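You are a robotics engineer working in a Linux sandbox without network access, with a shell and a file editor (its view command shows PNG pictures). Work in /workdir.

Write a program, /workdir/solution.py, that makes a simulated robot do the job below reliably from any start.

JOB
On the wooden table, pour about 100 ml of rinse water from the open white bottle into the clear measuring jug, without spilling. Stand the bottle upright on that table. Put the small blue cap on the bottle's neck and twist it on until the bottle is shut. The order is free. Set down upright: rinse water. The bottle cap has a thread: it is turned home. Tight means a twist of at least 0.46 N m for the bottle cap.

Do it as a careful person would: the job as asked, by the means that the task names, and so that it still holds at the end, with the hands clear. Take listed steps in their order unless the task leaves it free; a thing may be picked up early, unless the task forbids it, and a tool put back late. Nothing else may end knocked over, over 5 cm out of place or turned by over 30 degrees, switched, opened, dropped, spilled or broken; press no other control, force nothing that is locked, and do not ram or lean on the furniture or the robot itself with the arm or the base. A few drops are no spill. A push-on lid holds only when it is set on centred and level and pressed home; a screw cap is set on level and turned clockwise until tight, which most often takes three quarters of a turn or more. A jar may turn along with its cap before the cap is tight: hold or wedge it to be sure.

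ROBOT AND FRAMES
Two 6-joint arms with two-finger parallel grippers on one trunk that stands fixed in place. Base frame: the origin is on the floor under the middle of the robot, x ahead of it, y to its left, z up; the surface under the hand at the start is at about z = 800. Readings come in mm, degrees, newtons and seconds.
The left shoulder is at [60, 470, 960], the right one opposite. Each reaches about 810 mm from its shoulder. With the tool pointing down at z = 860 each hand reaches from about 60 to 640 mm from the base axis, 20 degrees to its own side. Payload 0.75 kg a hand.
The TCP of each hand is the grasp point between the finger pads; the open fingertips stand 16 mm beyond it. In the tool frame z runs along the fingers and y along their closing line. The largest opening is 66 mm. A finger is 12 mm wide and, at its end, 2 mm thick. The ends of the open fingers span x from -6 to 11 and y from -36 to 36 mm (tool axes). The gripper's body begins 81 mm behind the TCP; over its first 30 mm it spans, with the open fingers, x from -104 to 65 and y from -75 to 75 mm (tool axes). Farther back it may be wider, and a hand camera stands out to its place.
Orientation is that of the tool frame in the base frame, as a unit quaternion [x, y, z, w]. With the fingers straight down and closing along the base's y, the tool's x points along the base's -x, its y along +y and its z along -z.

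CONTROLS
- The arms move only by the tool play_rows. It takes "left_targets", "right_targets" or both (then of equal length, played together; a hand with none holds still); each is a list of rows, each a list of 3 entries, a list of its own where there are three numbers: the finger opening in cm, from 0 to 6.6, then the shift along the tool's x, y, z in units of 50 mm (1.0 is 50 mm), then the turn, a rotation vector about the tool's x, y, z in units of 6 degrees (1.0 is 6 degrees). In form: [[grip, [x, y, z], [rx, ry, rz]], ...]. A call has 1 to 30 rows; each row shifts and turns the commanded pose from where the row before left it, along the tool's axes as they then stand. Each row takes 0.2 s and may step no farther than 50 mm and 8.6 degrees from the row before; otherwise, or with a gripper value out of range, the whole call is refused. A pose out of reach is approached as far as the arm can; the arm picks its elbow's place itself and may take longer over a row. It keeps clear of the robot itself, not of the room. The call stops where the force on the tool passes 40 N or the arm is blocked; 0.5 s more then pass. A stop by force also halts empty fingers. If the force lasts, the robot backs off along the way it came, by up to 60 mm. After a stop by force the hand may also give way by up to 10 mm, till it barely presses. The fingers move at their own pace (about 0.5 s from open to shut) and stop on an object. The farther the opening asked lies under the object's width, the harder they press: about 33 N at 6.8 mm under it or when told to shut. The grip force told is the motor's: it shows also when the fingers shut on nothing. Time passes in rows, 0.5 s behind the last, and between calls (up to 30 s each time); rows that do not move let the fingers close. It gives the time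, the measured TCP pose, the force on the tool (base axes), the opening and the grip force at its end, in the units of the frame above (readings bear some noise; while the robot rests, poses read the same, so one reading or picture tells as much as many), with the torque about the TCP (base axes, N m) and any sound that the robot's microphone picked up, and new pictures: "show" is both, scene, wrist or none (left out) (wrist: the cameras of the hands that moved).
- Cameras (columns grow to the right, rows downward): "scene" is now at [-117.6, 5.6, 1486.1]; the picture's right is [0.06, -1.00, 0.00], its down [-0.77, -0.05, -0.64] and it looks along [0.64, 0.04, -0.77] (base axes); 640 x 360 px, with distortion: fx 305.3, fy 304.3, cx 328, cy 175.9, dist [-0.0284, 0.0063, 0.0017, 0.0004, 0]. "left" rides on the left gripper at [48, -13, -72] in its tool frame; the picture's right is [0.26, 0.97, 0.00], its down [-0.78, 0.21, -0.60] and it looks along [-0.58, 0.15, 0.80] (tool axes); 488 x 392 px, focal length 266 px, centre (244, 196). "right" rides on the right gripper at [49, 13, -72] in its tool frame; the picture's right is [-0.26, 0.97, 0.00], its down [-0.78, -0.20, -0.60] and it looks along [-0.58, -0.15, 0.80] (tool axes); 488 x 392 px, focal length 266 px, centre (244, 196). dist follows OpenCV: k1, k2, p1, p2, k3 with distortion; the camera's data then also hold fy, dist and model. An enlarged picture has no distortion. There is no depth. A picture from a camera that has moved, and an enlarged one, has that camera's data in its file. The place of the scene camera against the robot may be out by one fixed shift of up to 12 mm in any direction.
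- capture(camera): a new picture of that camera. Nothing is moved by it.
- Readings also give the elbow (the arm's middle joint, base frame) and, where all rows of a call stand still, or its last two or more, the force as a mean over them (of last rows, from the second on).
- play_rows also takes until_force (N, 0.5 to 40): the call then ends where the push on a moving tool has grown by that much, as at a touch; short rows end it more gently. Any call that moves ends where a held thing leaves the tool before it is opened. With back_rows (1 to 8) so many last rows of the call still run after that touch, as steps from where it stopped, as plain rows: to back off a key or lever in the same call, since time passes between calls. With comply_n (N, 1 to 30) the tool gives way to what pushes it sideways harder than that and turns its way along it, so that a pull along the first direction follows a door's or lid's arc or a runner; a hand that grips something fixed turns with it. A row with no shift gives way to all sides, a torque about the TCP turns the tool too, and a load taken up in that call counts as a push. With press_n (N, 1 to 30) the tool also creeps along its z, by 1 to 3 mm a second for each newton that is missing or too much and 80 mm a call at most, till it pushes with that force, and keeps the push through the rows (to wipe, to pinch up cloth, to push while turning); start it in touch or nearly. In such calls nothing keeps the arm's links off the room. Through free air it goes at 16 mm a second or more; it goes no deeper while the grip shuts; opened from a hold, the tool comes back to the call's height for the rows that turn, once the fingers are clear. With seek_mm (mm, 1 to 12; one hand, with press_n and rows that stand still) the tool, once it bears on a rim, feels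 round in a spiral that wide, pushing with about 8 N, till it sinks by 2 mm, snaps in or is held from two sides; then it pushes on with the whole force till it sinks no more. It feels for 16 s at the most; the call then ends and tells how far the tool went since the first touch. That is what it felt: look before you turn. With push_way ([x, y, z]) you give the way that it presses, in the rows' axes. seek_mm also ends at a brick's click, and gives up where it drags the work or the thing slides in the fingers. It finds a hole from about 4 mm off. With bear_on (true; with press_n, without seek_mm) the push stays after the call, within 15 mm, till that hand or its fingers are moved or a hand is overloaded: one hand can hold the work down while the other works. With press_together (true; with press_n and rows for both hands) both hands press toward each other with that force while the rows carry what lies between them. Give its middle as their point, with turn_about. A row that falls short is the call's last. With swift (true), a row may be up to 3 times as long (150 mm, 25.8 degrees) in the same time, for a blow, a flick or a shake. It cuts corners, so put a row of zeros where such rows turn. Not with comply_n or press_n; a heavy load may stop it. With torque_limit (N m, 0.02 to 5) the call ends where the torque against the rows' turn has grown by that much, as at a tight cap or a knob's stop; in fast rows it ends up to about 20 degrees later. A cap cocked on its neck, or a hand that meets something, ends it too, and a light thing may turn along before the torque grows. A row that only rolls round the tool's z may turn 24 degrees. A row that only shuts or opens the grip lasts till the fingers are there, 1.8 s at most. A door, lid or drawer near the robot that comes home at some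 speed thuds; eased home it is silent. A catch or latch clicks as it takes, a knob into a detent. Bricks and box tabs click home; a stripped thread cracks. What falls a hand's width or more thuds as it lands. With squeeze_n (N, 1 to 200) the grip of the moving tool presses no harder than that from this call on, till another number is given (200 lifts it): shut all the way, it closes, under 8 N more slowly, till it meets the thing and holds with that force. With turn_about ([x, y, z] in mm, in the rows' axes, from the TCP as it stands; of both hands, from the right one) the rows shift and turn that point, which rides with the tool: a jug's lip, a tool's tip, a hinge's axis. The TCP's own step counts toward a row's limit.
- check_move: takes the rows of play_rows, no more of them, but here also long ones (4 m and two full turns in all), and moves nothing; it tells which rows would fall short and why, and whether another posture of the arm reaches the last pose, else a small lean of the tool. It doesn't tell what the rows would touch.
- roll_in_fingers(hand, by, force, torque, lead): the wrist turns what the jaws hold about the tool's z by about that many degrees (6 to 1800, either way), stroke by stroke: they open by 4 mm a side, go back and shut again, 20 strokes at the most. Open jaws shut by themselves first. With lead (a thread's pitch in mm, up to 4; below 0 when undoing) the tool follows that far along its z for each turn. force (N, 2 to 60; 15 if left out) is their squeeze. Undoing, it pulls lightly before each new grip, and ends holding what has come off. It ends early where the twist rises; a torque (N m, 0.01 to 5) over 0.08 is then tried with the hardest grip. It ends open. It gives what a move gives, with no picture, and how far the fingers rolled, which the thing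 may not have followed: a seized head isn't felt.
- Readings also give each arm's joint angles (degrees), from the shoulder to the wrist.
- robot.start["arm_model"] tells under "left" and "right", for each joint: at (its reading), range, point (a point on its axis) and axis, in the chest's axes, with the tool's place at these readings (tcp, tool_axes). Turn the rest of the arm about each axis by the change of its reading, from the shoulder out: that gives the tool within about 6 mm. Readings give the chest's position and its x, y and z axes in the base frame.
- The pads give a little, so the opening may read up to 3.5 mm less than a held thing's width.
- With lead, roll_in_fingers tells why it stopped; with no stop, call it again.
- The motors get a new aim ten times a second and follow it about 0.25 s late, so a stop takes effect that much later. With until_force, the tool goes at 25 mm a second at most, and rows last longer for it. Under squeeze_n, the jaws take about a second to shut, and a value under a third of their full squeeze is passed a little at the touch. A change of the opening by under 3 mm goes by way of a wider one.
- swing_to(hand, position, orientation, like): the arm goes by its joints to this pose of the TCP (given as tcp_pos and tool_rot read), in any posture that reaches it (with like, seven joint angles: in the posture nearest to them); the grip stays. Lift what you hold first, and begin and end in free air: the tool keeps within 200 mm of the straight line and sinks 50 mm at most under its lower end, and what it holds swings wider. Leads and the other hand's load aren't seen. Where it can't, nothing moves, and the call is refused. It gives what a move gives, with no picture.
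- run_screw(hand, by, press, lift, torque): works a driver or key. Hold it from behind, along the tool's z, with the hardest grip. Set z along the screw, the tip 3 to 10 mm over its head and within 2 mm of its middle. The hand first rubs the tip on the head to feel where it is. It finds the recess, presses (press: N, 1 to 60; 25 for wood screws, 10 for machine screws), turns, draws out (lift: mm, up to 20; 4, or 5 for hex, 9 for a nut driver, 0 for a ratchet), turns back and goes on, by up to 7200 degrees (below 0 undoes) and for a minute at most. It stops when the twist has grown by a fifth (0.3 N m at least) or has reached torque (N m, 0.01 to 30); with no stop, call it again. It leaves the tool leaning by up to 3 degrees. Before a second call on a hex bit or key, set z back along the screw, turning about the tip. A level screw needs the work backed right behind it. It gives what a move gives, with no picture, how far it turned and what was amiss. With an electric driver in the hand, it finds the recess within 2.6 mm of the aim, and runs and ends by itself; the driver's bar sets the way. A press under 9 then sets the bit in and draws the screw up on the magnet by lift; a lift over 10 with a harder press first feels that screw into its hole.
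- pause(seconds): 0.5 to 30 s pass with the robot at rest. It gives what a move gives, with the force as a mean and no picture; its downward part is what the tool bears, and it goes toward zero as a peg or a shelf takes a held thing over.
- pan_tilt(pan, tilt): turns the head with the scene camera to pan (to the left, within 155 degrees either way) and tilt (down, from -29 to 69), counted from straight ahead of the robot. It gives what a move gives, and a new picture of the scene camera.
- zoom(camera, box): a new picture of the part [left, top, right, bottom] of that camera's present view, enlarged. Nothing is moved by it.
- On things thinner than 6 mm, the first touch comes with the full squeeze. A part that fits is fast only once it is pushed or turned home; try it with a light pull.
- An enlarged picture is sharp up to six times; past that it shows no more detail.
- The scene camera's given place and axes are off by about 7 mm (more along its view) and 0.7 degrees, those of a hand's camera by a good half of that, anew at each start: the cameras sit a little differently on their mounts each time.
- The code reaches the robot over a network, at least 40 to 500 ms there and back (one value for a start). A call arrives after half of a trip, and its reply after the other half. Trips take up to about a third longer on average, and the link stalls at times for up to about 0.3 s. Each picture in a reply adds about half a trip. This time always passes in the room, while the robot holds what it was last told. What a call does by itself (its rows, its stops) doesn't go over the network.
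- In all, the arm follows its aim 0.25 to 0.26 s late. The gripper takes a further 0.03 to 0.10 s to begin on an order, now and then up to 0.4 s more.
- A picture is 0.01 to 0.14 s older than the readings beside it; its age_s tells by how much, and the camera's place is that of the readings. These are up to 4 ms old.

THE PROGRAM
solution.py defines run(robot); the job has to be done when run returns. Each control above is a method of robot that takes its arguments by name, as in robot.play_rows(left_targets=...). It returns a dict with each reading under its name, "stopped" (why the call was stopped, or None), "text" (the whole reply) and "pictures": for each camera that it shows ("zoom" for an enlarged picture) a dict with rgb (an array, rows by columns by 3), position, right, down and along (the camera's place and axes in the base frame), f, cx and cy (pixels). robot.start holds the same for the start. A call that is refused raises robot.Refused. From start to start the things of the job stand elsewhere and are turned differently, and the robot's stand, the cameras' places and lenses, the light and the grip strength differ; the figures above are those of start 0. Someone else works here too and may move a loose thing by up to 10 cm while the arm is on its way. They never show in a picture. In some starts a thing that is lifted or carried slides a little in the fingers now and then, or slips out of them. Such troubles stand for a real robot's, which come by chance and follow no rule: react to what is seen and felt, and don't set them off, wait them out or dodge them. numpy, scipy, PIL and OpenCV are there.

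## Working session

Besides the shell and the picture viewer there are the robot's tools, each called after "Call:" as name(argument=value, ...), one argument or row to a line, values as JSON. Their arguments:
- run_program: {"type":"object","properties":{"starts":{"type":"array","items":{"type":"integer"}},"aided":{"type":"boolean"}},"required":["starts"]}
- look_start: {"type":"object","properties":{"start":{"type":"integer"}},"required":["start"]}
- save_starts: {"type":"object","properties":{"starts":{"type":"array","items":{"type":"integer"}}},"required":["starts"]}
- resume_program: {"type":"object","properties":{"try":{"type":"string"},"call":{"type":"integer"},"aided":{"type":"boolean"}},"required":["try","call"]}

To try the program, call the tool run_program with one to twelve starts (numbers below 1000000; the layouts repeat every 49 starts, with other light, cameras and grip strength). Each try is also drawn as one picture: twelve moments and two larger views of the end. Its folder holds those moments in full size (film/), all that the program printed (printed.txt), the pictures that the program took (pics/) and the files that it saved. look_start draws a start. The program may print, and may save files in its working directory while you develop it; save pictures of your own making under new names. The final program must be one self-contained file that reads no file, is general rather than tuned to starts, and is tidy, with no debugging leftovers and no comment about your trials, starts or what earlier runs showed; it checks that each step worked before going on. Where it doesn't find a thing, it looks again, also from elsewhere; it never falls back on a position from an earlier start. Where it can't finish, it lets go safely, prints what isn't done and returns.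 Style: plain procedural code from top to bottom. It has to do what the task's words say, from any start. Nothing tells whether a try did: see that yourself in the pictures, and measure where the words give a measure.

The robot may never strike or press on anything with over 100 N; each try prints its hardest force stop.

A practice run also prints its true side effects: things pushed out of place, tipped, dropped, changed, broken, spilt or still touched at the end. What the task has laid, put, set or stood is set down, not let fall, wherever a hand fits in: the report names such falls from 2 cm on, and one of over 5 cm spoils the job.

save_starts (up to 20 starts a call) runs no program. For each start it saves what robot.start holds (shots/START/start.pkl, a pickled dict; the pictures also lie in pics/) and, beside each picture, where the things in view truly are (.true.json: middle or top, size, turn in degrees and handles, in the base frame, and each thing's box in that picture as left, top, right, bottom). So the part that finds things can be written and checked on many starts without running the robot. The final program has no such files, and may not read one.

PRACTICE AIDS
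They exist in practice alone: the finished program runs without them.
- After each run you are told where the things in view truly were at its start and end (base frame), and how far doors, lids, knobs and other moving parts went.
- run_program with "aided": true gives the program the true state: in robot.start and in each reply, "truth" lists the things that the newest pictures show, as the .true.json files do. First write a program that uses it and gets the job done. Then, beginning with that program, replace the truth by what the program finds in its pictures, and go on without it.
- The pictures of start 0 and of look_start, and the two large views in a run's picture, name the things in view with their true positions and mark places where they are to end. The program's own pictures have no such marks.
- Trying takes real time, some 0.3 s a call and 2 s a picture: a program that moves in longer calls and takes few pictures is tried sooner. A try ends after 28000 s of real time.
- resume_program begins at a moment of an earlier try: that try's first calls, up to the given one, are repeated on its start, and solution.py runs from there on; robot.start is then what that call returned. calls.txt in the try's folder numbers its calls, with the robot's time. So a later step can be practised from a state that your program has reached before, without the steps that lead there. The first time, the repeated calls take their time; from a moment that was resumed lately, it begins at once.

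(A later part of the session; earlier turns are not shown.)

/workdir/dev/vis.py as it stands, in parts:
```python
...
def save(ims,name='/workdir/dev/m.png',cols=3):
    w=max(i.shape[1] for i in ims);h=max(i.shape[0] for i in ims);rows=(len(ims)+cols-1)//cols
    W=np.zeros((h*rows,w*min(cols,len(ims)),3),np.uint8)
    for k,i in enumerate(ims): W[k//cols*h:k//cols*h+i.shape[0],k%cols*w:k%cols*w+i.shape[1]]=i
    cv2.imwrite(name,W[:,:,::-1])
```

```bash
cd /workdir; sed -n 1,420p solution.py
```

```text
"""Pour about 100 ml from the bottle into the jug, stand the bottle up and screw its cap on.

Lengths are in mm and angles in degrees, in the robot's base frame unless said otherwise.
"""
from functools import partial
from types import SimpleNamespace

import cv2
import numpy as np
from scipy.optimize import least_squares
from scipy.spatial.transform import Rotation

X, Y, Z = np.eye(3)
HANDS = ("left", "right")
TABLE = 800.0


class GiveUp(Exception):
    """A step has failed for good."""


class Dropped(Exception):
    """What a hand held has slipped out of it."""


# ---------------------------------------------------------------- arm geometry

SIDE = {"left": -1.0, "right": 1.0}
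SHOULDER = {"left": np.array([60.0, 470, 960]), "right": np.array([60.0, -470, 960])}
UPPER_ARM = np.array([60.0, 0, 300])
FOREARM, WRIST_TO_TCP = 300.0, 199.7
JOINT_RANGE = np.array([[-175, 175], [-104, 70], [2, 178], [-175, 175], [-105, 126], [-175, 175]])


def unit(v):
    return v / np.linalg.norm(v, axis=-1, keepdims=True)


def turn(vector):
    """Rotation matrix of a rotation vector."""
    return cv2.Rodrigues(np.radians(np.asarray(vector, float)))[0]


def turn_of(matrix):
    """Rotation vector of a rotation matrix."""
    return np.degrees(Rotation.from_matrix(matrix).as_rotvec())


def heading(vector):
    return np.degrees(np.arctan2(vector[1], vector[0]))


def toward(yaw):
    return turn(Z * yaw)[:, 0]


def from_side(yaw, pitch=0.0):
    """Tool pointing along a heading, its camera on top, and pitched down."""
    return turn(Z * yaw) @ turn(Y * (90 + pitch)) @ turn(Z * 180)


def from_above(yaw, lean=0.0):
    """Tool pointing down, and leaning so that its fingers reach out along a heading and its camera sinks."""
    return turn(Z * yaw) @ turn(Y * (180 - lean))


def chain(hand, q):
    """TCP, tool axes, elbow and wrist at the six joint angles q."""
    side = SIDE[hand]
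    axes = turn(Z * side * q[0]) @ turn(Y * q[1])
    elbow = SHOULDER[hand] + axes @ UPPER_ARM
    axes = axes @ turn(Y * q[2])
    wrist = elbow + axes[:, 2] * FOREARM
    axes = axes @ turn(Z * side * q[3]) @ turn(Y * q[4]) @ turn(Z * side * q[5])
    return wrist + axes[:, 2] * WRIST_TO_TCP, axes, elbow, wrist


def forward(hand, q):
    return chain(hand, q)[:2]


def posture(hand, tcp, axes):
    """The joint angles, elbow up and wrist unflipped, that give a tool pose; None if it is out of reach."""
    side, upper = SIDE[hand], np.linalg.norm(UPPER_ARM)
    wrist = tcp - axes[:, 2] * WRIST_TO_TCP - SHOULDER[hand]
    reach = np.linalg.norm(wrist)
    if not 50 < reach < upper + FOREARM - 1:
        return None
    rise = np.arcsin(wrist[2] / reach)
    upper_rise = rise + np.arccos((upper ** 2 + reach ** 2 - FOREARM ** 2) / (2 * upper * reach))
    fore_rise = rise - np.arccos((FOREARM ** 2 + reach ** 2 - upper ** 2) / (2 * FOREARM * reach))
    lift = 90 - np.degrees(upper_rise + np.arctan2(UPPER_ARM[0], UPPER_ARM[2]))
    bend = 90 - np.degrees(fore_rise) - lift
    rest = (turn(Z * heading(wrist)) @ turn(Y * (lift + bend))).T @ axes
    return np.array([side * heading(wrist), lift, bend, side * heading(rest[:, 2]),
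                     np.degrees(np.arccos(np.clip(rest[2, 2], -1, 1))), side * heading(rest[2] * [-1, 1, 1])])


def jacobian(hand, q, point):
    """Shift (mm) and turn (degrees) of a point of the tool per degree of each joint."""
    tcp, axes = forward(hand, q)
    columns = []
    for step in np.eye(6) * 0.01:
        tcp1, axes1 = forward(hand, q + step)
        columns.append(np.r_[tcp1 - tcp + (axes1 - axes) @ point, turn_of(axes1 @ axes.T)] / 0.01)
    return np.array(columns).T


def eased(steps):
    """Fractions from 0 to 1 that start and end softly, none of them over 1 / steps apart."""
    count = int(np.ceil(steps)) + (2 if steps > 2 else 0)
    speed = np.minimum(1.0, 0.5 * np.minimum(np.arange(count) + 1, count - np.arange(count)))
    return np.cumsum(speed) / speed.sum()


def line_path(hand, q, poses, mm=25.0, degrees=6.0):
    """Joint angles along straight moves from q through tool poses; None if the arm cannot follow them."""
    path = [q]
    for tcp, axes in poses:
        if path[-1] is None:
            return None
        tcp0, axes0 = forward(hand, path[-1])
        spin = turn_of(axes0.T @ axes)
        for t in eased(max(np.linalg.norm(tcp - tcp0) / mm, np.linalg.norm(spin) / degrees, 1)):
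            q = posture(hand, tcp0 + (tcp - tcp0) * t, axes0 @ turn(spin * t))
            if q is None or np.abs(q - path[-1]).max() > 30 + degrees:
                return None
            path.append(q)
    return path


def joint_path(hand, q0, q1, mm=35.0, degrees=7.0):
    """Joint angles along a move that is straight in joint space."""
    poses = [forward(hand, q0 + (q1 - q0) * t) for t in np.linspace(0, 1, 13)]
    steps = max(max(np.linalg.norm(b[0] - a[0]) / mm, np.linalg.norm(turn_of(a[1].T @ b[1])) / degrees)
                for a, b in zip(poses, poses[1:])) * 12
    return [q0] + [q0 + (q1 - q0) * t for t in eased(max(steps, np.abs(q1 - q0).max() / 10, 1))]


# ---------------------------------------------------------------- moving the arms

# A joint stays put while its aim lies within this many degrees of the point of balance.
STICKING = np.array([0.10, 1.0, 0.28, 0.12, 0.2, 0.2])
MOST_SAG = np.array([1.0, 3.5, 2.0, 2.5, 2.5, 3.0])


def read_joints(reply, hand):
    return np.delete(np.array(reply[hand + "_joint angles"], float), 2)


def read_pose(reply, hand):
    return np.array(reply[hand + "_tcp_pos"], float), Rotation.from_quat(reply[hand + "_tool_rot"]).as_matrix()


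def new_arm(reply, hand):
    """What is kept of an arm: its calibration, its aim, where its joints sit in their friction and what it holds.

    `mouth` is that of a held bottle and `cap` the open side of a held cap, both in the tool frame;
    `table` is the table's height as this arm measures it.
    """
    tcp, axes = read_pose(reply, hand)
    camera = reply["pictures"][hand]
    eye_axes = np.array([camera["right"], camera["down"], camera["along"]]).T
    return SimpleNamespace(offsets=np.zeros(6), eye=axes.T @ (camera["position"] - tcp),
                           eye_axes=turn(turn_of(axes.T @ eye_axes)), aim=(tcp, axes),
                           sag=np.zeros(6), slack=np.zeros(6), grip=6.6, mouth=None, cap=None, table=TABLE)


def joints(job, hand):
    """True joint angles."""
    return read_joints(job.now, hand) + job.arms[hand].offsets


def true_pose(hand, read_q, read_tcp, offsets):
    """True tool pose; the TCP's reading is finer than those of the joints."""
    tcp, axes = forward(hand, read_q + offsets)
    return tcp + read_tcp - forward(hand, read_q)[0], axes


def tool_pose(job, hand):
    return true_pose(hand, read_joints(job.now, hand), read_pose(job.now, hand)[0], job.arms[hand].offsets)


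def opening(job, hand):
    return job.now[hand + "_opening"]


def check_holds(job):
    for hand, arm in job.arms.items():
        if (arm.mouth is not None or arm.cap is not None) and opening(job, hand) < 24:
            arm.mouth = arm.cap = None
            raise Dropped


def wait(job, seconds):
    job.now = job.robot.pause(seconds=seconds)
    check_holds(job)


def play(job, hand, aims, rest=1, **options):
    """Lead the arm's aim through joint angles. Returns why the robot stopped early, or None."""
    arm = job.arms[hand]
    rows = []
    for q in aims:
        tcp, axes = forward(hand, q)
        spin = turn_of(arm.aim[1].T @ axes)
        shift = tcp - arm.aim[0]
        parts = int(max(np.linalg.norm(shift) / 48, np.linalg.norm(spin) / 8.4)) + 1
        for part in range(parts):
            step = (arm.aim[1] @ turn(spin * part / parts)).T @ shift / parts
            rows.append([arm.grip, (step / 50).tolist(), (spin / parts / 6).tolist()])
        arm.aim = (tcp, axes)
    rows += [[arm.grip, [0, 0, 0], [0, 0, 0]]] * rest
    for first in range(0, len(rows), 30):
        job.now = job.robot.play_rows(**{hand + "_targets": rows[first:first + 30]}, **options)
        if job.now["stopped"]:
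            arm.aim, arm.slack = read_pose(job.now, hand), np.zeros(6)
        check_holds(job)
        if job.now["stopped"]:
            return job.now["stopped"]
    return None


def follow(job, hand, path, slack=None, free=True, **options):
    """Move along true joint angles, leading each joint by its sag and friction.

    `slack` sets the friction lead outright; a move that is not `free` may end in contact.
    """
    arm = job.arms[hand]
    aims = []
    for before, q in zip(path, path[1:]):
        arm.slack = np.clip(arm.slack + 8 * (q - before) / STICKING, -1, 1) if slack is None else slack
        aims.append(q - arm.offsets + arm.sag + arm.slack * STICKING)
    stopped = play(job, hand, aims, **options)
    if free and not stopped:
        lag = aims[-1] - read_joints(job.now, hand) - arm.slack * STICKING
        arm.sag = np.clip(lag, -MOST_SAG, MOST_SAG)
    return stopped


def pose_error(job, hand, goal, axes, point):
    tcp, now_axes = tool_pose(job, hand)
    return np.r_[goal - tcp - now_axes @ point, turn_of(axes @ now_axes.T)]


def nudge(job, hand, error, point, fine=False, **options):
    """One small move against a pose error. A fine one leaves the elbow, which is erratic, at rest."""
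    q = joints(job, hand)
    weights = np.array([1, 1, 1] + [0.7 if fine else 3.0] * 3)
    matrix = jacobian(hand, q, point) * weights[:, None]
    damping = np.diag([0.3, 0.3, 100.0 if fine else 0.5, 0.3, 0.3, 0.3])
    step = np.linalg.lstsq(np.vstack([matrix, damping]), np.r_[error * weights, np.zeros(6)], rcond=None)[0]
    step[np.linalg.norm(matrix, axis=0) * np.abs(step) < 0.2] = 0
    return follow(job, hand, [q, q + step], slack=np.sign(step), **options)


def settle(job, hand, goal, axes, within=1.5, point=np.zeros(3), tries=8):
    """Creep until a point of the tool is at the goal, or until the arm is stopped."""
    for _ in range(tries):
        error = pose_error(job, hand, goal, axes, point)
        gap, angle = np.linalg.norm(error[:3]), np.linalg.norm(error[3:])
        if gap < within and angle < 1.2:
            break
        if nudge(job, hand, error, point, fine=gap < 3 and angle < 1.0 and axes[2, 2] < -0.9):
            break


def roll(job, hand, degrees, pace=8.0):
    """Roll the tool about its axis, clockwise as seen from behind, leaving the other joints' aims as they are."""
    aim = posture(hand, *job.arms[hand].aim)
    steps = eased(max(abs(degrees) / pace, 1))
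    play(job, hand, [aim + np.r_[np.zeros(5), SIDE[hand] * degrees * step] for step in steps], rest=2)


def set_grip(job, hand, width, squeeze=200):
    job.arms[hand].grip = width / 10
    play(job, hand, [], rest=4, squeeze_n=squeeze)


def relax(job, hand):
    """Bring the aim back to where the arm is, so that it no longer presses on anything."""
    q = joints(job, hand)
    follow(job, hand, [q, q], slack=np.zeros(6), free=False)


# ---------------------------------------------------------------- cameras and outlines

def picture_axes(picture):
    return turn(turn_of(np.array([picture["right"], picture["down"], picture["along"]]).T))


def make_view(picture, position, axes):
    """A picture together with its camera's true place and axes."""
    soft = cv2.GaussianBlur(np.ascontiguousarray(picture["rgb"][:, :, :3], np.float32), (0, 0), 0.8)
    return SimpleNamespace(position=position, axes=axes, size=np.array(soft.shape[1::-1]),
                           focal=np.array([picture["f"], picture.get("fy", picture["f"])], float),
                           centre=np.array([picture["cx"], picture["cy"]], float),
                           dist=picture.get("dist"), soft=soft,
                           blue=(soft[..., 2] - soft[..., 0]) / (soft[..., 2] + soft[..., 0] + 20))


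def placed(view, position, axes):
    return SimpleNamespace(**{**vars(view), "position": position, "axes": axes})


def project(view, points):
    """Pixel places of points; those behind the camera land far outside the picture."""
    local = (np.asarray(points, float) - view.position) @ view.axes
    xy = np.where(local[..., 2:] > 1, local[..., :2] / np.maximum(local[..., 2:], 1), 9.0)
    if view.dist is not None:
        k1, k2, p1, p2, _ = view.dist
        x, y = xy[..., 0], xy[..., 1]
        r2 = np.minimum(x * x + y * y, 3.0)
        xy = xy * (1 + k1 * r2 + k2 * r2 * r2)[..., None] + np.stack(
            [2 * p1 * x * y + p2 * (r2 + 2 * x * x), p1 * (r2 + 2 * y * y) + 2 * p2 * x * y], -1)
    return xy * view.focal + view.centre


def along_rays(position, rays, height):
    return position + rays * (height - position[2]) / rays[..., 2:]


def on_plane(view, pixels, height):
    """Where the rays through pixels of an undistorted view meet a level plane."""
    xy = (np.asarray(pixels, float) - view.centre) / view.focal
    return along_rays(view.position, np.concatenate([xy, np.ones_like(xy[..., :1])], -1) @ view.axes.T, height)


def in_picture(view, pixels, border=1.0):
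    return np.all((pixels > border) & (pixels < view.size - border), -1)


def sample(image, pixels):
    """Interpolated image values at a table of pixel places."""
    return cv2.remap(image, (pixels - 0.5).astype(np.float32), None, cv2.INTER_LINEAR,
                     borderMode=cv2.BORDER_REPLICATE)


def camera_pose(job, name):
    if name == "scene":
        position, axes = job.scene_pose
        return position + job.scene_error[3:], axes @ turn(job.scene_error[:3])
    tcp, axes = tool_pose(job, name)
    return tcp + axes @ job.arms[name].eye, axes @ job.arms[name].eye_axes


def lens_of(job, name):
    """A camera's whole view as it now stands, without taking a picture."""
    return placed(job.lenses[name], *camera_pose(job, name))


def look(job, name):
    """A whole picture of a camera."""
    return make_view(job.robot.capture(camera=name)["pictures"][name], *camera_pose(job, name))


def look_box(job, name, box):
    """An enlarged picture of a box of pixels."""
    reply = job.robot.zoom(camera=name, box=[int(round(edge)) for edge in box])
    return make_view(reply["pictures"]["zoom"], *camera_pose(job, name))


def look_at(job, name, point, radius):
    """An enlarged picture of a ball round a point, or of as much of it as the camera has in view."""
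    lens = lens_of(job, name)
    pixels = project(lens, point + radius * np.vstack([np.eye(3), -np.eye(3)]) @ lens.axes.T)
    share = np.clip((np.ptp(pixels, axis=0) / lens.size).max(), 1 / 6, 0.95)
    corner = np.clip(pixels.mean(0) - share * lens.size / 2, 0, (1 - share) * lens.size)
    return look_box(job, name, np.r_[corner, corner + share * lens.size])


def circles(profile, count=48):
    """Points of a round body, given as (radius, height) pairs, in its own frame."""
    angles = np.linspace(0, 2 * np.pi, count, endpoint=False)
    return np.vstack([np.c_[r * np.cos(angles), r * np.sin(angles), np.full(count, z)] for r, z in profile])


def leaning(lean):
    """Axes of a body that leans by a rotation vector about x and y."""
    return turn([lean[0], lean[1], 0])


def silhouette(view, points):
    """Indices of the points that make up the outline of a convex body."""
    return cv2.convexHull(project(view, points).astype(np.float32), returnPoints=False)[:, 0]


def outline(view, shape, origin, axes, count=90):
    """Evenly spread points on the outline of a convex shape, and their outward normals in the picture."""
    corners = shape[silhouette(view, origin + shape @ axes.T)]
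    corners = np.vstack([corners, corners[:1]])
    pixels = project(view, origin + corners @ axes.T)
    steps = np.diff(pixels, axis=0)
    lengths = np.r_[0, np.cumsum(np.linalg.norm(steps, axis=1) + 1e-6)]
    places = (np.arange(count) + 0.5) / count * lengths[-1]
    points = np.stack([np.interp(places, lengths, corners[:, k]) for k in range(3)], 1)
    normals = unit(steps[np.searchsorted(lengths, places) - 1][:, ::-1] * [1, -1] + 1e-9)
    outward = np.sum(normals * (project(view, origin + points @ axes.T) - pixels.mean(0)), 1)
    return points, normals * np.sign(outward)[:, None]


def covered(view, pixels, points, margin=2.0):
    """Which pixels lie within the outline of a convex body."""
    hull = cv2.convexHull(project(view, points).astype(np.float32))
    return np.array([cv2.pointPolygonTest(hull, (float(u), float(v)), True) > -margin for u, v in pixels], bool)


def find_edges(view, image, pixels, normals, reach, contrast):
    """Along each normal, the offset at which the image falls most steeply, and whether it does so clearly."""
    offsets = np.arange(-np.ceil(reach) - 3, np.ceil(reach) + 4)
    places = pixels[:, None] + normals[:, None] * offsets[None, :, None]
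    values = sample(image, places)
    fall = values[:, :-2] - values[:, 2:]
    best = 2 + np.argmax(fall[:, 2:-2] * (1 - 0.3 * (offsets[3:-3] / (reach + 1)) ** 2), 1)
    rows = np.arange(len(pixels))
    before, peak, after = (fall[rows, best + k] for k in (-1, 0, 1))
    shift = np.clip((after - before) / (2 * np.maximum(2 * peak - before - after, 1e-6)), -1, 1)
    clear = (values[rows, best - 1] - values[rows, best + 3] > contrast) & (peak >= np.maximum(before, after))
    return offsets[best + 1] + shift, clear & in_picture(view, places[rows, best + 1], 3)
```

Call:
run_program(
  starts=[142,143,144,147,148,149,150,151,152,153,154,155],
)

```text
start 142: the program ran to its end; ended at 430 s after 245 calls; force stops 0; side effects: none; picture: runs/072_start142/film.png
truly, at the start (base frame, mm): rinse water bottle middle [270.0, 174.0, 894.0], turned -86.0 degrees; measuring jug middle [399.0, -179.0, 872.0], turned -88.0 degrees; ring stand top [850.0, 50.0, 800.0], turned -90.0 degrees; bottle cap middle [420.0, 180.0, 808.0], turned -90.0 degrees
truly, at the end (base frame, mm): rinse water bottle middle [282.0, 40.0, 894.0], turned -100.0 degrees; measuring jug middle [399.0, -179.0, 872.0], turned -87.0 degrees; ring stand top [850.0, 50.0, 800.0], turned -90.0 degrees
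Done: about 95 ml are poured, the bottle stands upright and its cap is tight.

start 143: the program ran to its end; ended at 444 s after 291 calls; force stops 0; side effects: none; picture: runs/072_start143/film.png
truly, at the start (base frame, mm): rinse water bottle middle [656.0, 124.0, 894.0], turned -95.0 degrees; measuring jug middle [534.0, -212.0, 872.0], turned -6.0 degrees; ring stand top [950.0, 50.0, 800.0], turned -90.0 degrees; bottle cap middle [520.0, 180.0, 808.0], turned -90.0 degrees
truly, at the end (base frame, mm): rinse water bottle middle [371.0, 139.0, 894.0], turned -76.0 degrees; measuring jug middle [534.0, -212.0, 872.0], turned -6.0 degrees; ring stand top [950.0, 50.0, 800.0], turned -90.0 degrees; bottle cap middle [371.0, 139.0, 984.0], turned -1.0 degrees
Done: about 101 ml are poured, the bottle stands upright and its cap is tight.

start 144: the program ran to its end; ended at 430 s after 245 calls; force stops 0; side effects: none; picture: runs/072_start144/film.png
truly, at the start (base frame, mm): rinse water bottle middle [617.0, 166.0, 894.0], turned 89.0 degrees; measuring jug middle [433.0, -148.0, 872.0], turned -22.0 degrees; ring stand top [850.0, 150.0, 800.0], turned -90.0 degrees; bottle cap middle [420.0, 280.0, 808.0], turned -90.0 degrees
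truly, at the end (base frame, mm): rinse water bottle middle [396.0, 117.0, 894.0], turned 69.0 degrees; measuring jug middle [433.0, -148.0, 872.0], turned -22.0 degrees; ring stand top [850.0, 150.0, 800.0], turned -90.0 degrees; bottle cap middle [396.0, 117.0, 984.0], turned -4.0 degrees
Done: about 96 ml are poured, the bottle stands upright and its cap is tight.

start 147: the program ran to its end; ended at 619 s after 310 calls; force stops 0; side effects: none; picture: runs/072_start147/film.png
truly, at the start (base frame, mm): rinse water bottle middle [464.0, 37.0, 894.0], turned -25.0 degrees; measuring jug middle [719.0, -169.0, 872.0], turned -81.0 degrees; ring stand top [850.0, 50.0, 800.0], turned -90.0 degrees; bottle cap middle [420.0, 180.0, 808.0], turned -90.0 degrees
truly, at the end (base frame, mm): rinse water bottle middle [322.0, 88.0, 894.0], turned -34.0 degrees; measuring jug middle [719.0, -169.0, 872.0], turned -81.0 degrees; ring stand top [850.0, 50.0, 800.0], turned -90.0 degrees; bottle cap middle [322.0, 88.0, 984.0], turned -14.0 degrees
Done: about 104 ml are poured, the bottle stands upright and its cap is tight.

start 148: the program ran to its end; ended at 465 s after 309 calls; force stops 0; side effects: none; picture: runs/072_start148/film.png
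truly, at the start (base frame, mm): rinse water bottle middle [568.0, 61.0, 894.0], turned 11.0 degrees; measuring jug middle [705.0, -197.0, 872.0], turned 45.0 degrees; ring stand top [900.0, 50.0, 800.0], turned -90.0 degrees; bottle cap middle [470.0, 180.0, 808.0], turned -90.0 degrees
truly, at the end (base frame, mm): rinse water bottle middle [370.0, 124.0, 894.0], turned 26.0 degrees; measuring jug middle [705.0, -197.0, 872.0], turned 45.0 degrees; ring stand top [900.0, 50.0, 800.0], turned -90.0 degrees; bottle cap middle [370.0, 124.0, 984.0], turned 58.0 degrees
Done: about 102 ml are poured, the bottle stands upright and its cap is tight.

start 149: the program ran to its end; ended at 554 s after 380 calls; force stops 0; side effects: none; picture: runs/072_start149/film.png
truly, at the start (base frame, mm): rinse water bottle middle [347.0, 49.0, 894.0], turned 135.0 degrees; measuring jug middle [423.0, -134.0, 872.0], turned 52.0 degrees; ring stand top [950.0, 150.0, 800.0], turned -90.0 degrees; bottle cap middle [520.0, 280.0, 808.0], turned -90.0 degrees
truly, at the end (base frame, mm): rinse water bottle middle [374.0, 119.0, 894.0], turned 138.0 degrees; measuring jug middle [423.0, -134.0, 872.0], turned 52.0 degrees; ring stand top [950.0, 150.0, 800.0], turned -90.0 degrees; bottle cap middle [374.0, 119.0, 984.0], turned 9.0 degrees
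Done: about 94 ml are poured, the bottle stands upright and its cap is tight.

start 150: the program ran to its end; ended at 463 s after 324 calls; force stops 0; side effects: none; picture: runs/072_start150/film.png
truly, at the start (base frame, mm): rinse water bottle middle [418.0, -10.0, 894.0], turned 25.0 degrees; measuring jug middle [433.0, -254.0, 872.0], turned 154.0 degrees; ring stand top [900.0, 50.0, 800.0], turned -90.0 degrees
truly, at the end (base frame, mm): rinse water bottle middle [323.0, 85.0, 894.0], turned 44.0 degrees; measuring jug middle [433.0, -254.0, 872.0], turned 154.0 degrees; ring stand top [900.0, 50.0, 800.0], turned -90.0 degrees; bottle cap middle [323.0, 85.0, 984.0], turned -4.0 degrees
Done: about 96 ml are poured, the bottle stands upright and its cap is tight.

start 151: the program ran to its end; ended at 446 s after 300 calls; force stops 0; side effects: none; picture: runs/072_start151/film.png
truly, at the start (base frame, mm): rinse water bottle middle [457.0, -31.0, 894.0], turned -143.0 degrees; measuring jug middle [626.0, -122.0, 872.0], turned -66.0 degrees; ring stand top [850.0, 50.0, 800.0], turned -90.0 degrees; bottle cap middle [420.0, 180.0, 808.0], turned -90.0 degrees
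truly, at the end (base frame, mm): rinse water bottle middle [319.0, 89.0, 894.0], turned -130.0 degrees; measuring jug middle [626.0, -122.0, 872.0], turned -66.0 degrees; ring stand top [850.0, 50.0, 800.0], turned -90.0 degrees; bottle cap middle [319.0, 89.0, 984.0], turned 0.0 degrees
Done: about 100 ml are poured, the bottle stands upright and its cap is tight.

start 152: the program ran to its end; ended at 353 s after 236 calls; force stops 0; side effects: none; picture: runs/072_start152/film.png
truly, at the start (base frame, mm): rinse water bottle middle [285.0, 194.0, 894.0], turned -157.0 degrees; measuring jug middle [344.0, -47.0, 872.0], turned 59.0 degrees; ring stand top [900.0, 100.0, 800.0], turned -90.0 degrees; bottle cap middle [470.0, 230.0, 808.0], turned -90.0 degrees
truly, at the end (base frame, mm): rinse water bottle middle [324.0, 154.0, 894.0], turned -167.0 degrees; measuring jug middle [344.0, -47.0, 872.0], turned 59.0 degrees; ring stand top [900.0, 100.0, 800.0], turned -90.0 degrees; bottle cap middle [324.0, 154.0, 984.0], turned 3.0 degrees
Done: about 101 ml are poured, the bottle stands upright and its cap is tight.

start 153: the program ran to its end; ended at 617 s after 363 calls; force stops 0; side effects: none; picture: runs/072_start153/film.png
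truly, at the start (base frame, mm): rinse water bottle middle [614.0, -35.0, 894.0], turned 1.0 degrees; measuring jug middle [531.0, -244.0, 872.0], turned -158.0 degrees; ring stand top [950.0, 50.0, 800.0], turned -90.0 degrees; bottle cap middle [520.0, 180.0, 808.0], turned -90.0 degrees
truly, at the end (base frame, mm): rinse water bottle middle [377.0, 124.0, 894.0], turned 34.0 degrees; measuring jug middle [531.0, -244.0, 872.0], turned -158.0 degrees; ring stand top [950.0, 50.0, 800.0], turned -90.0 degrees; bottle cap middle [377.0, 124.0, 984.0], turned 6.0 degrees
Done: about 94 ml are poured, the bottle stands upright and its cap is tight.

start 154: the program ran to its end; ended at 473 s after 335 calls; force stops 0; side effects: none; picture: runs/072_start154/film.png
truly, at the start (base frame, mm): rinse water bottle middle [581.0, 84.0, 894.0], turned -117.0 degrees; measuring jug middle [610.0, -126.0, 872.0], turned -81.0 degrees; ring stand top [1000.0, 100.0, 800.0], turned -90.0 degrees
truly, at the end (base frame, mm): rinse water bottle middle [419.0, 164.0, 894.0], turned -127.0 degrees; measuring jug middle [610.0, -126.0, 872.0], turned -81.0 degrees; ring stand top [1000.0, 100.0, 800.0], turned -90.0 degrees; bottle cap middle [419.0, 164.0, 984.0], turned -5.0 degrees
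Done: about 105 ml are poured, the bottle stands upright and its cap is tight.

start 155: the program ran to its end; ended at 370 s after 243 calls; force stops 0; side effects: none; picture: runs/072_start155/film.png
truly, at the start (base frame, mm): rinse water bottle middle [481.0, -25.0, 894.0], turned -162.0 degrees; measuring jug middle [511.0, -248.0, 872.0], turned -121.0 degrees; ring stand top [950.0, 50.0, 800.0], turned -90.0 degrees; bottle cap middle [520.0, 180.0, 808.0], turned -90.0 degrees
truly, at the end (base frame, mm): rinse water bottle middle [384.0, 120.0, 894.0], turned -117.0 degrees; measuring jug middle [511.0, -248.0, 872.0], turned -121.0 degrees; ring stand top [950.0, 50.0, 800.0], turned -90.0 degrees; bottle cap middle [384.0, 120.0, 984.0], turned 5.0 degrees
Done: about 97 ml are poured, the bottle stands upright and its cap is tight.
```

View /workdir/runs/072_start142/film.png

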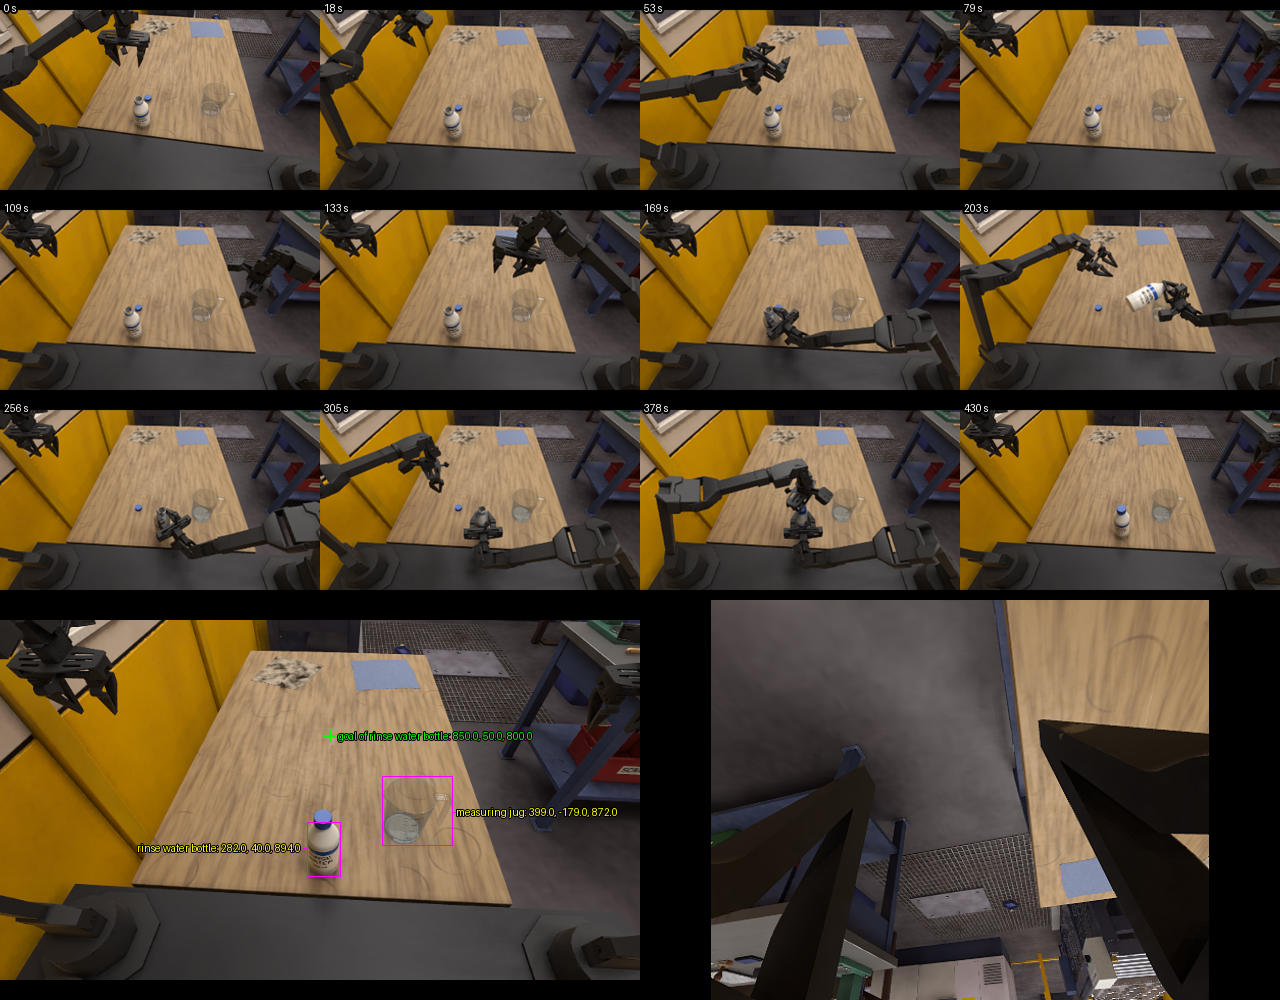

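```bash
cd /workdir; ls runs/072_start142 runs/072_start142/film; ls runs/072_start142/pics | tail -20; tail -40 runs/072_start142/calls.txt | cut -c1-220; cat dev/p9_cap.py
```

```text
runs/072_start142:
calls.txt
film
film.png
pics
printed.txt
solution.py

runs/072_start142/film:
00_0s.png
01_18s.png
02_53s.png
03_79s.png
04_109s.png
05_133s.png
06_169s.png
07_203s.png
08_256s.png
09_305s.png
10_378s.png
11_430s.png
205_zoom.json
205_zoom.png
212_zoom.json
212_zoom.png
215_zoom.json
215_zoom.png
218_zoom.json
218_zoom.png
223_zoom.json
223_zoom.png
225_zoom.json
225_zoom.png
230_zoom.json
230_zoom.png
279_zoom.json
279_zoom.png
280_zoom.json
280_zoom.png
281_zoom.json
281_zoom.png
206 359.9 s play_rows
207 361.6 s play_rows
208 363.1 s play_rows
209 364.7 s play_rows
210 366.4 s play_rows
211 367.9 s play_rows
212 369.5 s play_rows
213 371.2 s play_rows
214 372.8 s play_rows
215 374.9 s play_rows
216 376.5 s play_rows
217 378.1 s play_rows
218 379.7 s play_rows
219 381.3 s play_rows
220 383.0 s play_rows
221 384.4 s play_rows
222 385.8 s play_rows
223 387.7 s play_rows
224 389.1 s play_rows
225 390.5 s play_rows
226 391.9 s play_rows
227 393.3 s play_rows
228 394.4 s play_rows
229 396.7 s play_rows
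230 398.9 s play_rows
231 401.1 s play_rows
232 408.0 s play_rows
233 409.1 s swing_to
234 410.4 s pause
235 411.5 s play_rows
236 413.3 s play_rows
237 415.7 s play_rows
238 418.1 s play_rows
239 424.9 s play_rows
240 425.9 s play_rows
241 427.1 s swing_to
242 428.4 s pause
243 428.7 s zoom
244 429.1 s zoom
245 429.6 s zoom


# ---------------------------------------------------------------- capping

# How far below the rim the cap's open side is at least once the cap is seated.
SEATED = 6.0
# Twists in N m: the one to stop at, and the least that counts as tight with the friction of the wrist in it.
FIRM_TWIST, LEAST_TWIST = 0.78, 0.6
# A cap that gets tight within a smaller turn is cocked.
LEAST_TURN = 170.0


def cap_in_fingers(job, hand):
    """Note where the cap sits in the hand. Returns its pose (open side and lean), None if unclear, and the view."""
    arm = job.arms[hand]
    tcp, axes = tool_pose(job, hand)
    guess = tcp + axes @ arm.cap
    view = look_at(job, hand, guess, 36)
    lean = np.degrees([axes[1, 2], -axes[0, 2]])
    starts = [np.r_[guess + axes[:, 2] * slide, lean + axes[:2, 1] * pivot] for slide in (0, 7) for pivot in (0, -7, 7)]
    pose, share = best_fit(view, held_cap_edges, starts, [5, 5, 5, 8, 8], (5, 2, 0.7, 0.5))
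    log('  cap in hand', round(share, 2), (axes.T @ (pose[:3] - tcp)).round(1), 'lean', pose[3:].round(1), 'pivot', (axes[:2, :2].T @ (pose[3:] - lean)).round(1), opening(job, hand), job.now['clock'])
    keep('cap', hand, view, pose, share)
    if share < 0.35:
        wait(job, 0.5)
        return None, view
    arm.cap = axes.T @ (pose[:3] - tcp)
    return pose, view


def grips_cap(job, hand):
    """Shut the fingers. Returns whether they have met the cap."""
    set_grip(job, hand, 0)
    log('cap gripped', opening(job, hand), job.now['clock'])
    return 34 < opening(job, hand) < 39


def close_on_cap(job, grip):
    """Come down on the cap, watching it, and grip it. False if things have moved, or if it was missed."""
    hand, planned = grip.hand, job.places["cap"]
    over, (near, axes), (at, _) = top_approach(hand, planned, grip.yaw, grip.lean)
    travel(job, hand, posture(hand, *over))
    if any(has_moved(job, thing) for thing in ("cap", "jug", "bottle")):
        return False
    cap = np.r_[planned[:2], job.arms[hand].table]
    for goal, within in ((near, 2.5), (at + Z * 12, 1.2)):
        glide(job, hand, [(goal + cap - planned, axes)], mm=20)
        settle(job, hand, goal + cap - planned, axes, within, tries=5)
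        cap = sight(job, hand, "cap", cap, 2.0)
        if cap is None:
            rise_clear(job, hand)
            return False
    job.cap_upturned = lies_open_side_up(look_at(job, hand, cap + Z * 8, 42), cap)
    log('upturned', job.cap_upturned)
    settle(job, hand, at + cap - planned, axes, 1.2)
    if np.linalg.norm(tool_pose(job, hand)[0] - (at + cap - planned)) > 4 or not grips_cap(job, hand):
        rise_clear(job, hand)
        return False
    arm, (tcp, axes) = job.arms[hand], tool_pose(job, hand)
    arm.cap, arm.table, job.places["cap"], job.cap_grip = axes.T @ (cap - tcp), cap[2], np.r_[cap[:2], TABLE], grip
    return True


def lift_off(job, hand):
    """Lift the held cap off the neck. False, with the hand down again, if the thread has caught it.

    The bottle then comes up with the cap, and spreads or lifts the fingers that hold its shoulder.
    """
    arm, holder, (tcp, axes) = job.arms[hand], other(hand), tool_pose(job, hand)
    width, height = opening(job, holder), tool_pose(job, holder)[0][2]
    for level in np.arange(tcp[2] + 5, arm.table + BOTTLE_HEIGHT + arm.cap[2] + 18, 5):
        stopped = glide(job, hand, [(np.r_[tcp[:2], level], axes)], mm=5, free=False)
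        log('  lift', round(level - tcp[2]), round(tool_pose(job, hand)[0][2] - tcp[2], 1), round(opening(job, holder) - width, 1), round(tool_pose(job, holder)[0][2] - height, 1), job.now[hand + '_contact_force'], job.now[holder + '_contact_force'])
        if stopped or opening(job, holder) > width + 2 or tool_pose(job, holder)[0][2] > height + 3:
            glide(job, hand, [(tcp - Z * 4, axes)], mm=5, free=False)
            return False
    return True


def lay_cap(job, hand):
    """Bring the cap down to its place on the table and let go, or leave it on the neck if it is caught there."""
    arm, (tcp, axes) = job.arms[hand], tool_pose(job, hand)
    if distance(tcp, job.places["bottle"]) < 30:
        if not lift_off(job, hand):
            return release(job, hand)
        withdraw(job, hand, [(np.r_[tcp[:2], TABLE + OVER_NECK], axes)], mm=10, free=False)
    if tcp[2] > TABLE + 120:
        over, (near, axes), _ = top_approach(hand, job.places["cap"], job.cap_grip.yaw, job.cap_grip.lean)
        travel(job, hand, posture(hand, *over))
        glide(job, hand, [(near, axes)], mm=20)
    tcp = np.r_[job.places["cap"][:2], arm.table] - axes @ arm.cap
    glide(job, hand, [(tcp + Z * 12, axes)], mm=15)
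    settle(job, hand, tcp + Z * 8, axes, 2.5, tries=3)
    glide(job, hand, [(tcp - Z * 4, axes)], mm=4, free=False)
    rise_clear(job, hand)


def turn_cap_over(job, grip):
    """Stand a cap that lies open side up on its edge, take a new grip of it, and tip it on over."""
    hand, arm = grip.hand, job.arms[grip.hand]
    log('turn over', grip, job.now['clock'])
    if not close_on_cap(job, grip):
        return
    pose = partial(tipping_pose, np.r_[job.places["cap"][:2], arm.table], grip.yaw)
    middle, arm.cap = arm.cap + from_above(grip.yaw, LEAN_BACK)[2] * 8, None
    if job.cap_upturned:
        glide(job, hand, [pose(LEAN_BACK, 35, middle), pose(LEAN_FORTH, 35, middle)], mm=10)
        settle(job, hand, *pose(LEAN_FORTH, 26, middle), tries=4)
        glide(job, hand, [pose(LEAN_FORTH, 16, middle)], mm=3, free=False)
        log('  on edge', pose_error(job, hand, *pose(LEAN_FORTH, 19, middle), np.zeros(3)).round(1), opening(job, hand)); keep('flip', look(job, hand))
        set_grip(job, hand, 46)
        glide(job, hand, [pose(LEAN_FORTH, 21), pose(LEAN_BACK, 19)], mm=5, degrees=4)
        settle(job, hand, *pose(LEAN_BACK, 19))
        keep('flip', look(job, hand))
        if grips_cap(job, hand):
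            log('  regripped', opening(job, hand))
            glide(job, hand, [pose(LEAN_BACK, 30), pose(LEAN_BACK + 70, 30)], mm=10)
            glide(job, hand, [pose(LEAN_BACK + 70, 12)], mm=3, free=False)
            log('  tipped', pose_error(job, hand, *pose(LEAN_BACK + 70, 14), np.zeros(3)).round(1), opening(job, hand)); keep('flip', look(job, hand))
        job.cap_upturned = False
    rise_clear(job, hand)


def move_cap(job, merit):
    """Carry the cap to a place that has merit for a hand. Returns whether there was a way to try."""
    plan = plan_cap_move(job, merit)
    log('fetch', plan and (plan[0], plan[1][1][0]))
    if plan is not None and close_on_cap(job, plan[0]):
        grip, way = plan
        glide(job, grip.hand, way, mm=15)
        job.places["cap"] = np.r_[way[1][0][:2], TABLE]
        cap_in_fingers(job, grip.hand)
        lay_cap(job, grip.hand)
    return plan is not None


def fetch_cap(job):
    """Find all three things, and bring the cap to where a hand can pick it up, with its open side down."""
    for _ in range(10):
        find(job, "bottle", "jug", "cap")
        place = job.places["cap"]
        if job.cap_upturned:
            grip = easiest(tipping_grip(job, hand, place) for hand in HANDS)
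            if grip.ease > 0.15:
                turn_cap_over(job, grip)
            elif not move_cap(job, lambda hand, place: tipping_grip(job, hand, place).ease):
                raise GiveUp("the cap lies open side up, and there is no room to turn it over")
        elif any(cap_merit(job, hand, place) > 0.15 for hand in HANDS) or not move_cap(job, partial(cap_merit, job)):
            return
    raise GiveUp("the cap could not be laid ready")


def clear_cap_away(job):
    """Carry a cap that lies where the bottle is needed far out to the side, moving the bottle off it first."""
    for _ in range(4):
        if improve_place(job, lambda place: any_cap_grip(job, by_room(job)[0], {**job.places, "bottle": place}).ease):
            find(job, "bottle", "cap")
        elif move_cap(job, lambda hand, place: -SIDE[hand] * place[1] / 390):
            return
    raise GiveUp("the hands cannot get at both the cap and the bottle")


def cap_over_neck(job, hand, mouth):
    """The bottle's mouth, from the same picture as the held cap's place; None if either is not found."""
    cap, view = cap_in_fingers(job, hand)
    if cap is None:
        return None
    hiding = [cap[:3] + CAP @ leaning(cap[3:]).T]
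    pose, share = fit_outline(view, partial(ring_edges, hidden_by=hiding), np.r_[mouth, 0, 0], [10, 10, 2, 0.3, 0.3],
                              (14, 6, 2, 0.7, 0.5))
    log('  neck', round(share, 2), pose[:3].round(1), 'cap-neck', (cap[:3] - pose[:3]).round(1))
    return pose[:3] if share > 0.4 else None


def grip_anew(job, hand):
    """Let the cap settle on the neck, take a full and level grip of it, and bear down on it again."""
    arm, (tcp, axes) = job.arms[hand], tool_pose(job, hand)
    cap, level, arm.cap = tcp + axes @ arm.cap, from_above(heading(-axes[:, 0])), Z * CAP_GRIP
    set_grip(job, hand, 50)
    settle(job, hand, cap, level, 1.2, arm.cap)
    set_grip(job, hand, 0)
    nudge(job, hand, pose_error(job, hand, cap - Z * 5, level, arm.cap), arm.cap, free=False)
    log('deeper', cap_in_fingers(job, hand)[0])


def seat_cap(job, hand):
    """Hook the held cap over the neck at a slant, level it and push it down. Returns whether it is seated."""
    arm = job.arms[hand]
    mouth = np.r_[job.places["bottle"][:2], arm.table + BOTTLE_HEIGHT]
    level = from_above(heading(-tool_pose(job, hand)[1][:, 0]))
    slanted, aside = level @ turn(Y * -8), level[:, 0] * 1.5
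    for _ in range(4):
        glide(job, hand, [(mouth + aside + Z * 18 - slanted @ arm.cap, slanted)], mm=10)
        for height, within in ((15, 2.5), (5, 1.0), (5, 1.0)):
            settle(job, hand, mouth + aside + Z * height, slanted, within, arm.cap)
            mouth = cap_over_neck(job, hand, mouth)
            if mouth is None:
                return False
        for shift, axes in ((aside - Z * 4, slanted), (-aside - Z * 5, slanted), (-aside / 2 - Z * 8, level),
                            (-Z * 13, level)):
            nudge(job, hand, pose_error(job, hand, mouth + shift, axes, arm.cap), arm.cap, axes is slanted, free=False)
        cap, _ = cap_in_fingers(job, hand)
        log('seated?', None if cap is None else ((cap[:3] - mouth).round(1), cap[3:].round(1)), job.now['clock'])
        seated = cap is not None and mouth[2] - cap[2] > SEATED and np.linalg.norm(cap[3:]) < 8
        if seated and (arm.cap[2] > CAP_GRIP + 2 or np.linalg.norm(cap[3:]) > 3):
            grip_anew(job, hand)
        if seated or not lift_off(job, hand):
            return True
    return False


def twist_of(job, hand):
    """The twist with which the hand turns the cap clockwise, in N m."""
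    return -float(job.now[hand + "_ft_torque"] @ read_pose(job.now, hand)[1][:, 2])


def twist_tight(job, hand):
    """Turn the seated cap clockwise, taking new grips as needed. Returns the twist reached and the angle turned."""
    turned, twists = 0.0, [0.0]
    while turned < 900 and max(twists) < FIRM_TWIST:
        if SIDE[hand] * read_joints(job.now, hand)[5] > 155:
            set_grip(job, hand, 50)
            roll(job, hand, -240)
            set_grip(job, hand, 0)
        step = 5.0 if twists[-1] > 0.25 else 12.0
        roll(job, hand, step)
        turned += step
        twists.append(twist_of(job, hand))
        log('  twist', turned, round(twists[-1], 2), job.now[other(hand) + '_ft_torque'], opening(job, hand), opening(job, other(hand)), (tool_pose(job, hand)[0]).round(1), round(tool_pose(job, other(hand))[0][2], 1))
        if len(twists) > 8 and min(twists[-8:]) > 0.3 and max(twists[-4:]) < max(twists[-8:-4]) + 0.02:
            break
    return max(twists), turned


def hold_bottle(job, hand, yaw):
    """Take a light hold of the standing bottle's shoulder, bearing down so that the fingers do not ride up it."""
    if not reach_round_bottle(job, hand, yaw, SHOULDER_GRIP):
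        return False
    tcp, axes = tool_pose(job, hand)
    set_grip(job, hand, 0, squeeze=8)
    log('holding', hand, opening(job, hand), job.now[hand + '_grasp_force'], round(tool_pose(job, hand)[0][2] - tcp[2], 1))
    glide(job, hand, [(tcp - Z * 18, axes)], mm=5, free=False)
    log('holding', hand, opening(job, hand), job.now[hand + '_grasp_force'], round(tool_pose(job, hand)[0][2] - tcp[2], 1), job.now['clock'])
    if not 40 < opening(job, hand) < WIDE_OPEN - 1.5:
        release(job, hand)
        return False
    return True


def release(job, hand):
    """Stop pressing, open the hand and lift it clear."""
    relax(job, hand)
    rise_clear(job, hand)


def screw_on(job, grip):
    """Pick the cap up, seat it and twist it on. Returns the twist reached, or None with the cap back on the table."""
    hand, arm = grip.hand, job.arms[grip.hand]
    if not close_on_cap(job, grip):
        return None
    over, near, _ = top_approach(hand, job.places["cap"], grip.yaw, 0)
    glide(job, hand, [(near[0] - Z * 20, near[1])], mm=8)
    if not job.cap_upturned and cap_in_fingers(job, hand)[0] is not None and arm.cap[2] < CAP_GRIP + 4:
        withdraw(job, hand, [near, over], mm=20)
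        above = posture(hand, job.places["bottle"] + Z * OVER_NECK, from_above(0))
        travel(job, hand, np.r_[above[:5], arm.offsets[5] - 160 * SIDE[hand]])
        for _ in range(3):
            if cap_in_fingers(job, hand)[0] is None or not seat_cap(job, hand):
                break
            checkpoint(job, 'seated')
            set_grip(job, other(hand), 0)
            twist, turned = twist_tight(job, hand)
            log('twisted', twist, turned)
            if turned > LEAST_TURN:
                release(job, hand)
                return twist
            roll(job, hand, -turned)
            if not lift_off(job, hand):
                break
    lay_cap(job, hand)
    return None


def cap_is_on(job):
    """Whether a camera shows the cap level and low on the neck of the standing bottle."""
    def shows_cap(camera):
        if not confirm(job, camera, "bottle", job.places["bottle"]):
            return False
        guess = job.places["bottle"] + Z * (BOTTLE_HEIGHT - 11)
        view = look_at(job, camera, guess, 40)
        pose, share = fit_outline(view, cap_edges, [*guess, 0, 0], [1, 1, 4, 2, 2], (5, 3))
        log('final', round(share, 2), (pose[:3] - guess).round(1), pose[3:].round(1))
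        keep('final', view, pose)
        return share > 0.5 and abs(pose[2] - guess[2]) < 5

    find(job, "bottle")
    return shows_cap("scene") or look_around(job, job.places["bottle"] + Z * BOTTLE_HEIGHT, shows_cap)


def shut_bottle(job):
    """Hold the bottle with one hand, and with the other put the cap on and twist it tight."""
    for _ in range(16):
        fetch_cap(job)
        if improve_place(job, lambda place: plan_capping(job, place).ease):
            continue
        plan = plan_capping(job, job.places["bottle"])
        log('cap plan', plan, job.now['clock'])
        if plan.ease <= 0:
            clear_cap_away(job)
        elif hold_bottle(job, other(plan.grip.hand), plan.hold.yaw):
            twist = screw_on(job, plan.grip)
            park(job, [plan.grip.hand])
            release(job, other(plan.grip.hand))
            if twist is not None:
                if twist < LEAST_TWIST or not cap_is_on(job):
                    raise GiveUp("the cap could not be twisted tight")
                return
    raise GiveUp("the cap could not be put on the neck")


# ---------------------------------------------------------------- the job

def new_job(robot):
    start = robot.start
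    return SimpleNamespace(robot=robot, now=start, scene_error=np.zeros(6), places={}, shots=[], cap_upturned=False,
                           arms={hand: new_arm(start, hand) for hand in HANDS},
                           lenses={name: make_view(picture, None, None) for name, picture in start["pictures"].items()})


def let_go(job):
    """Put down what the hands hold, and draw them back."""
    for hand in HANDS:
        if job.arms[hand].cap is not None:
            lay_cap(job, hand)
        elif job.arms[hand].mouth is not None:
            set_down(job, hand)
    for hand in sorted(HANDS, key=lambda hand: -tool_pose(job, hand)[0][2]):
        if job.arms[hand].grip == 0 or tool_pose(job, hand)[0][2] < TABLE + OVER_NECK:
            release(job, hand)
        park(job, [hand])


def persist(job, step):
    """Do a step, and begin it anew whenever something has slipped out of a hand."""
    for _ in range(12):
        try:
            return step(job)
        except Dropped:
            log('DROPPED', job.now['clock'])
            let_go(job)
    raise GiveUp("things kept slipping out of the hand")


def run(robot):
    job = new_job(robot)
    not_done = "the water is not poured and the bottle is not shut"
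    try:
        park(job)
        calibrate(job)
        checkpoint(job, 'calibrated')
        persist(job, fetch_cap)
        persist(job, pour_water)
        checkpoint(job, 'poured')
        not_done = "the bottle is not shut"
        persist(job, shut_bottle)
        poured = job.shots[-1].ml
        verdict = "Done" if poured < MOST_ML else "Not done, because the jug holds too much"
        print(f"{verdict}: about {poured:.0f} ml are poured, the bottle stands upright and its cap is tight.")
    except (GiveUp, robot.Refused) as reason:
        print(f"Not done: {not_done}, because {reason}.")
        try:
            persist(job, let_go)
        except (GiveUp, robot.Refused) as reason:
            print(f"The hands could not be cleared, because {reason}.")
```

```bash
cd /workdir; python3 - <<'E'
import glob, os
from PIL import Image, ImageDraw
runs=sorted(glob.glob('runs/072_*'))
W,H=480,300
m=Image.new('RGB',(W*4,H*3)); c=Image.new('RGB',(W*4,270*3))
for i,r in enumerate(runs):
    f=sorted(glob.glob(r+'/film/*.png'))[-1]
    im=Image.open(f).convert('RGB'); s=im.width/640
    im=im.crop([int(v*s) for v in (190,95,510,295)]).resize((W,H),Image.LANCZOS)
    ImageDraw.Draw(im).text((4,4),r[-3:],fill=(255,0,0))
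    m.paste(im,(i%4*W,i//4*H))
    z=sorted(glob.glob(r+'/pics/*_zoom.png'))[-1]
    im=Image.open(z).convert('RGB').resize((W,270),Image.LANCZOS)
    ImageDraw.Draw(im).text((4,4),r[-3:],fill=(255,0,0))
    c.paste(im,(i%4*W,i//4*270))
m.save('dev/m072_end.png'); c.save('dev/m072_cap.png')
E
for r in runs/072_*; do cmp $r/solution.py solution.py && echo same; done | sort | uniq -c
```

```text
     12 same
```

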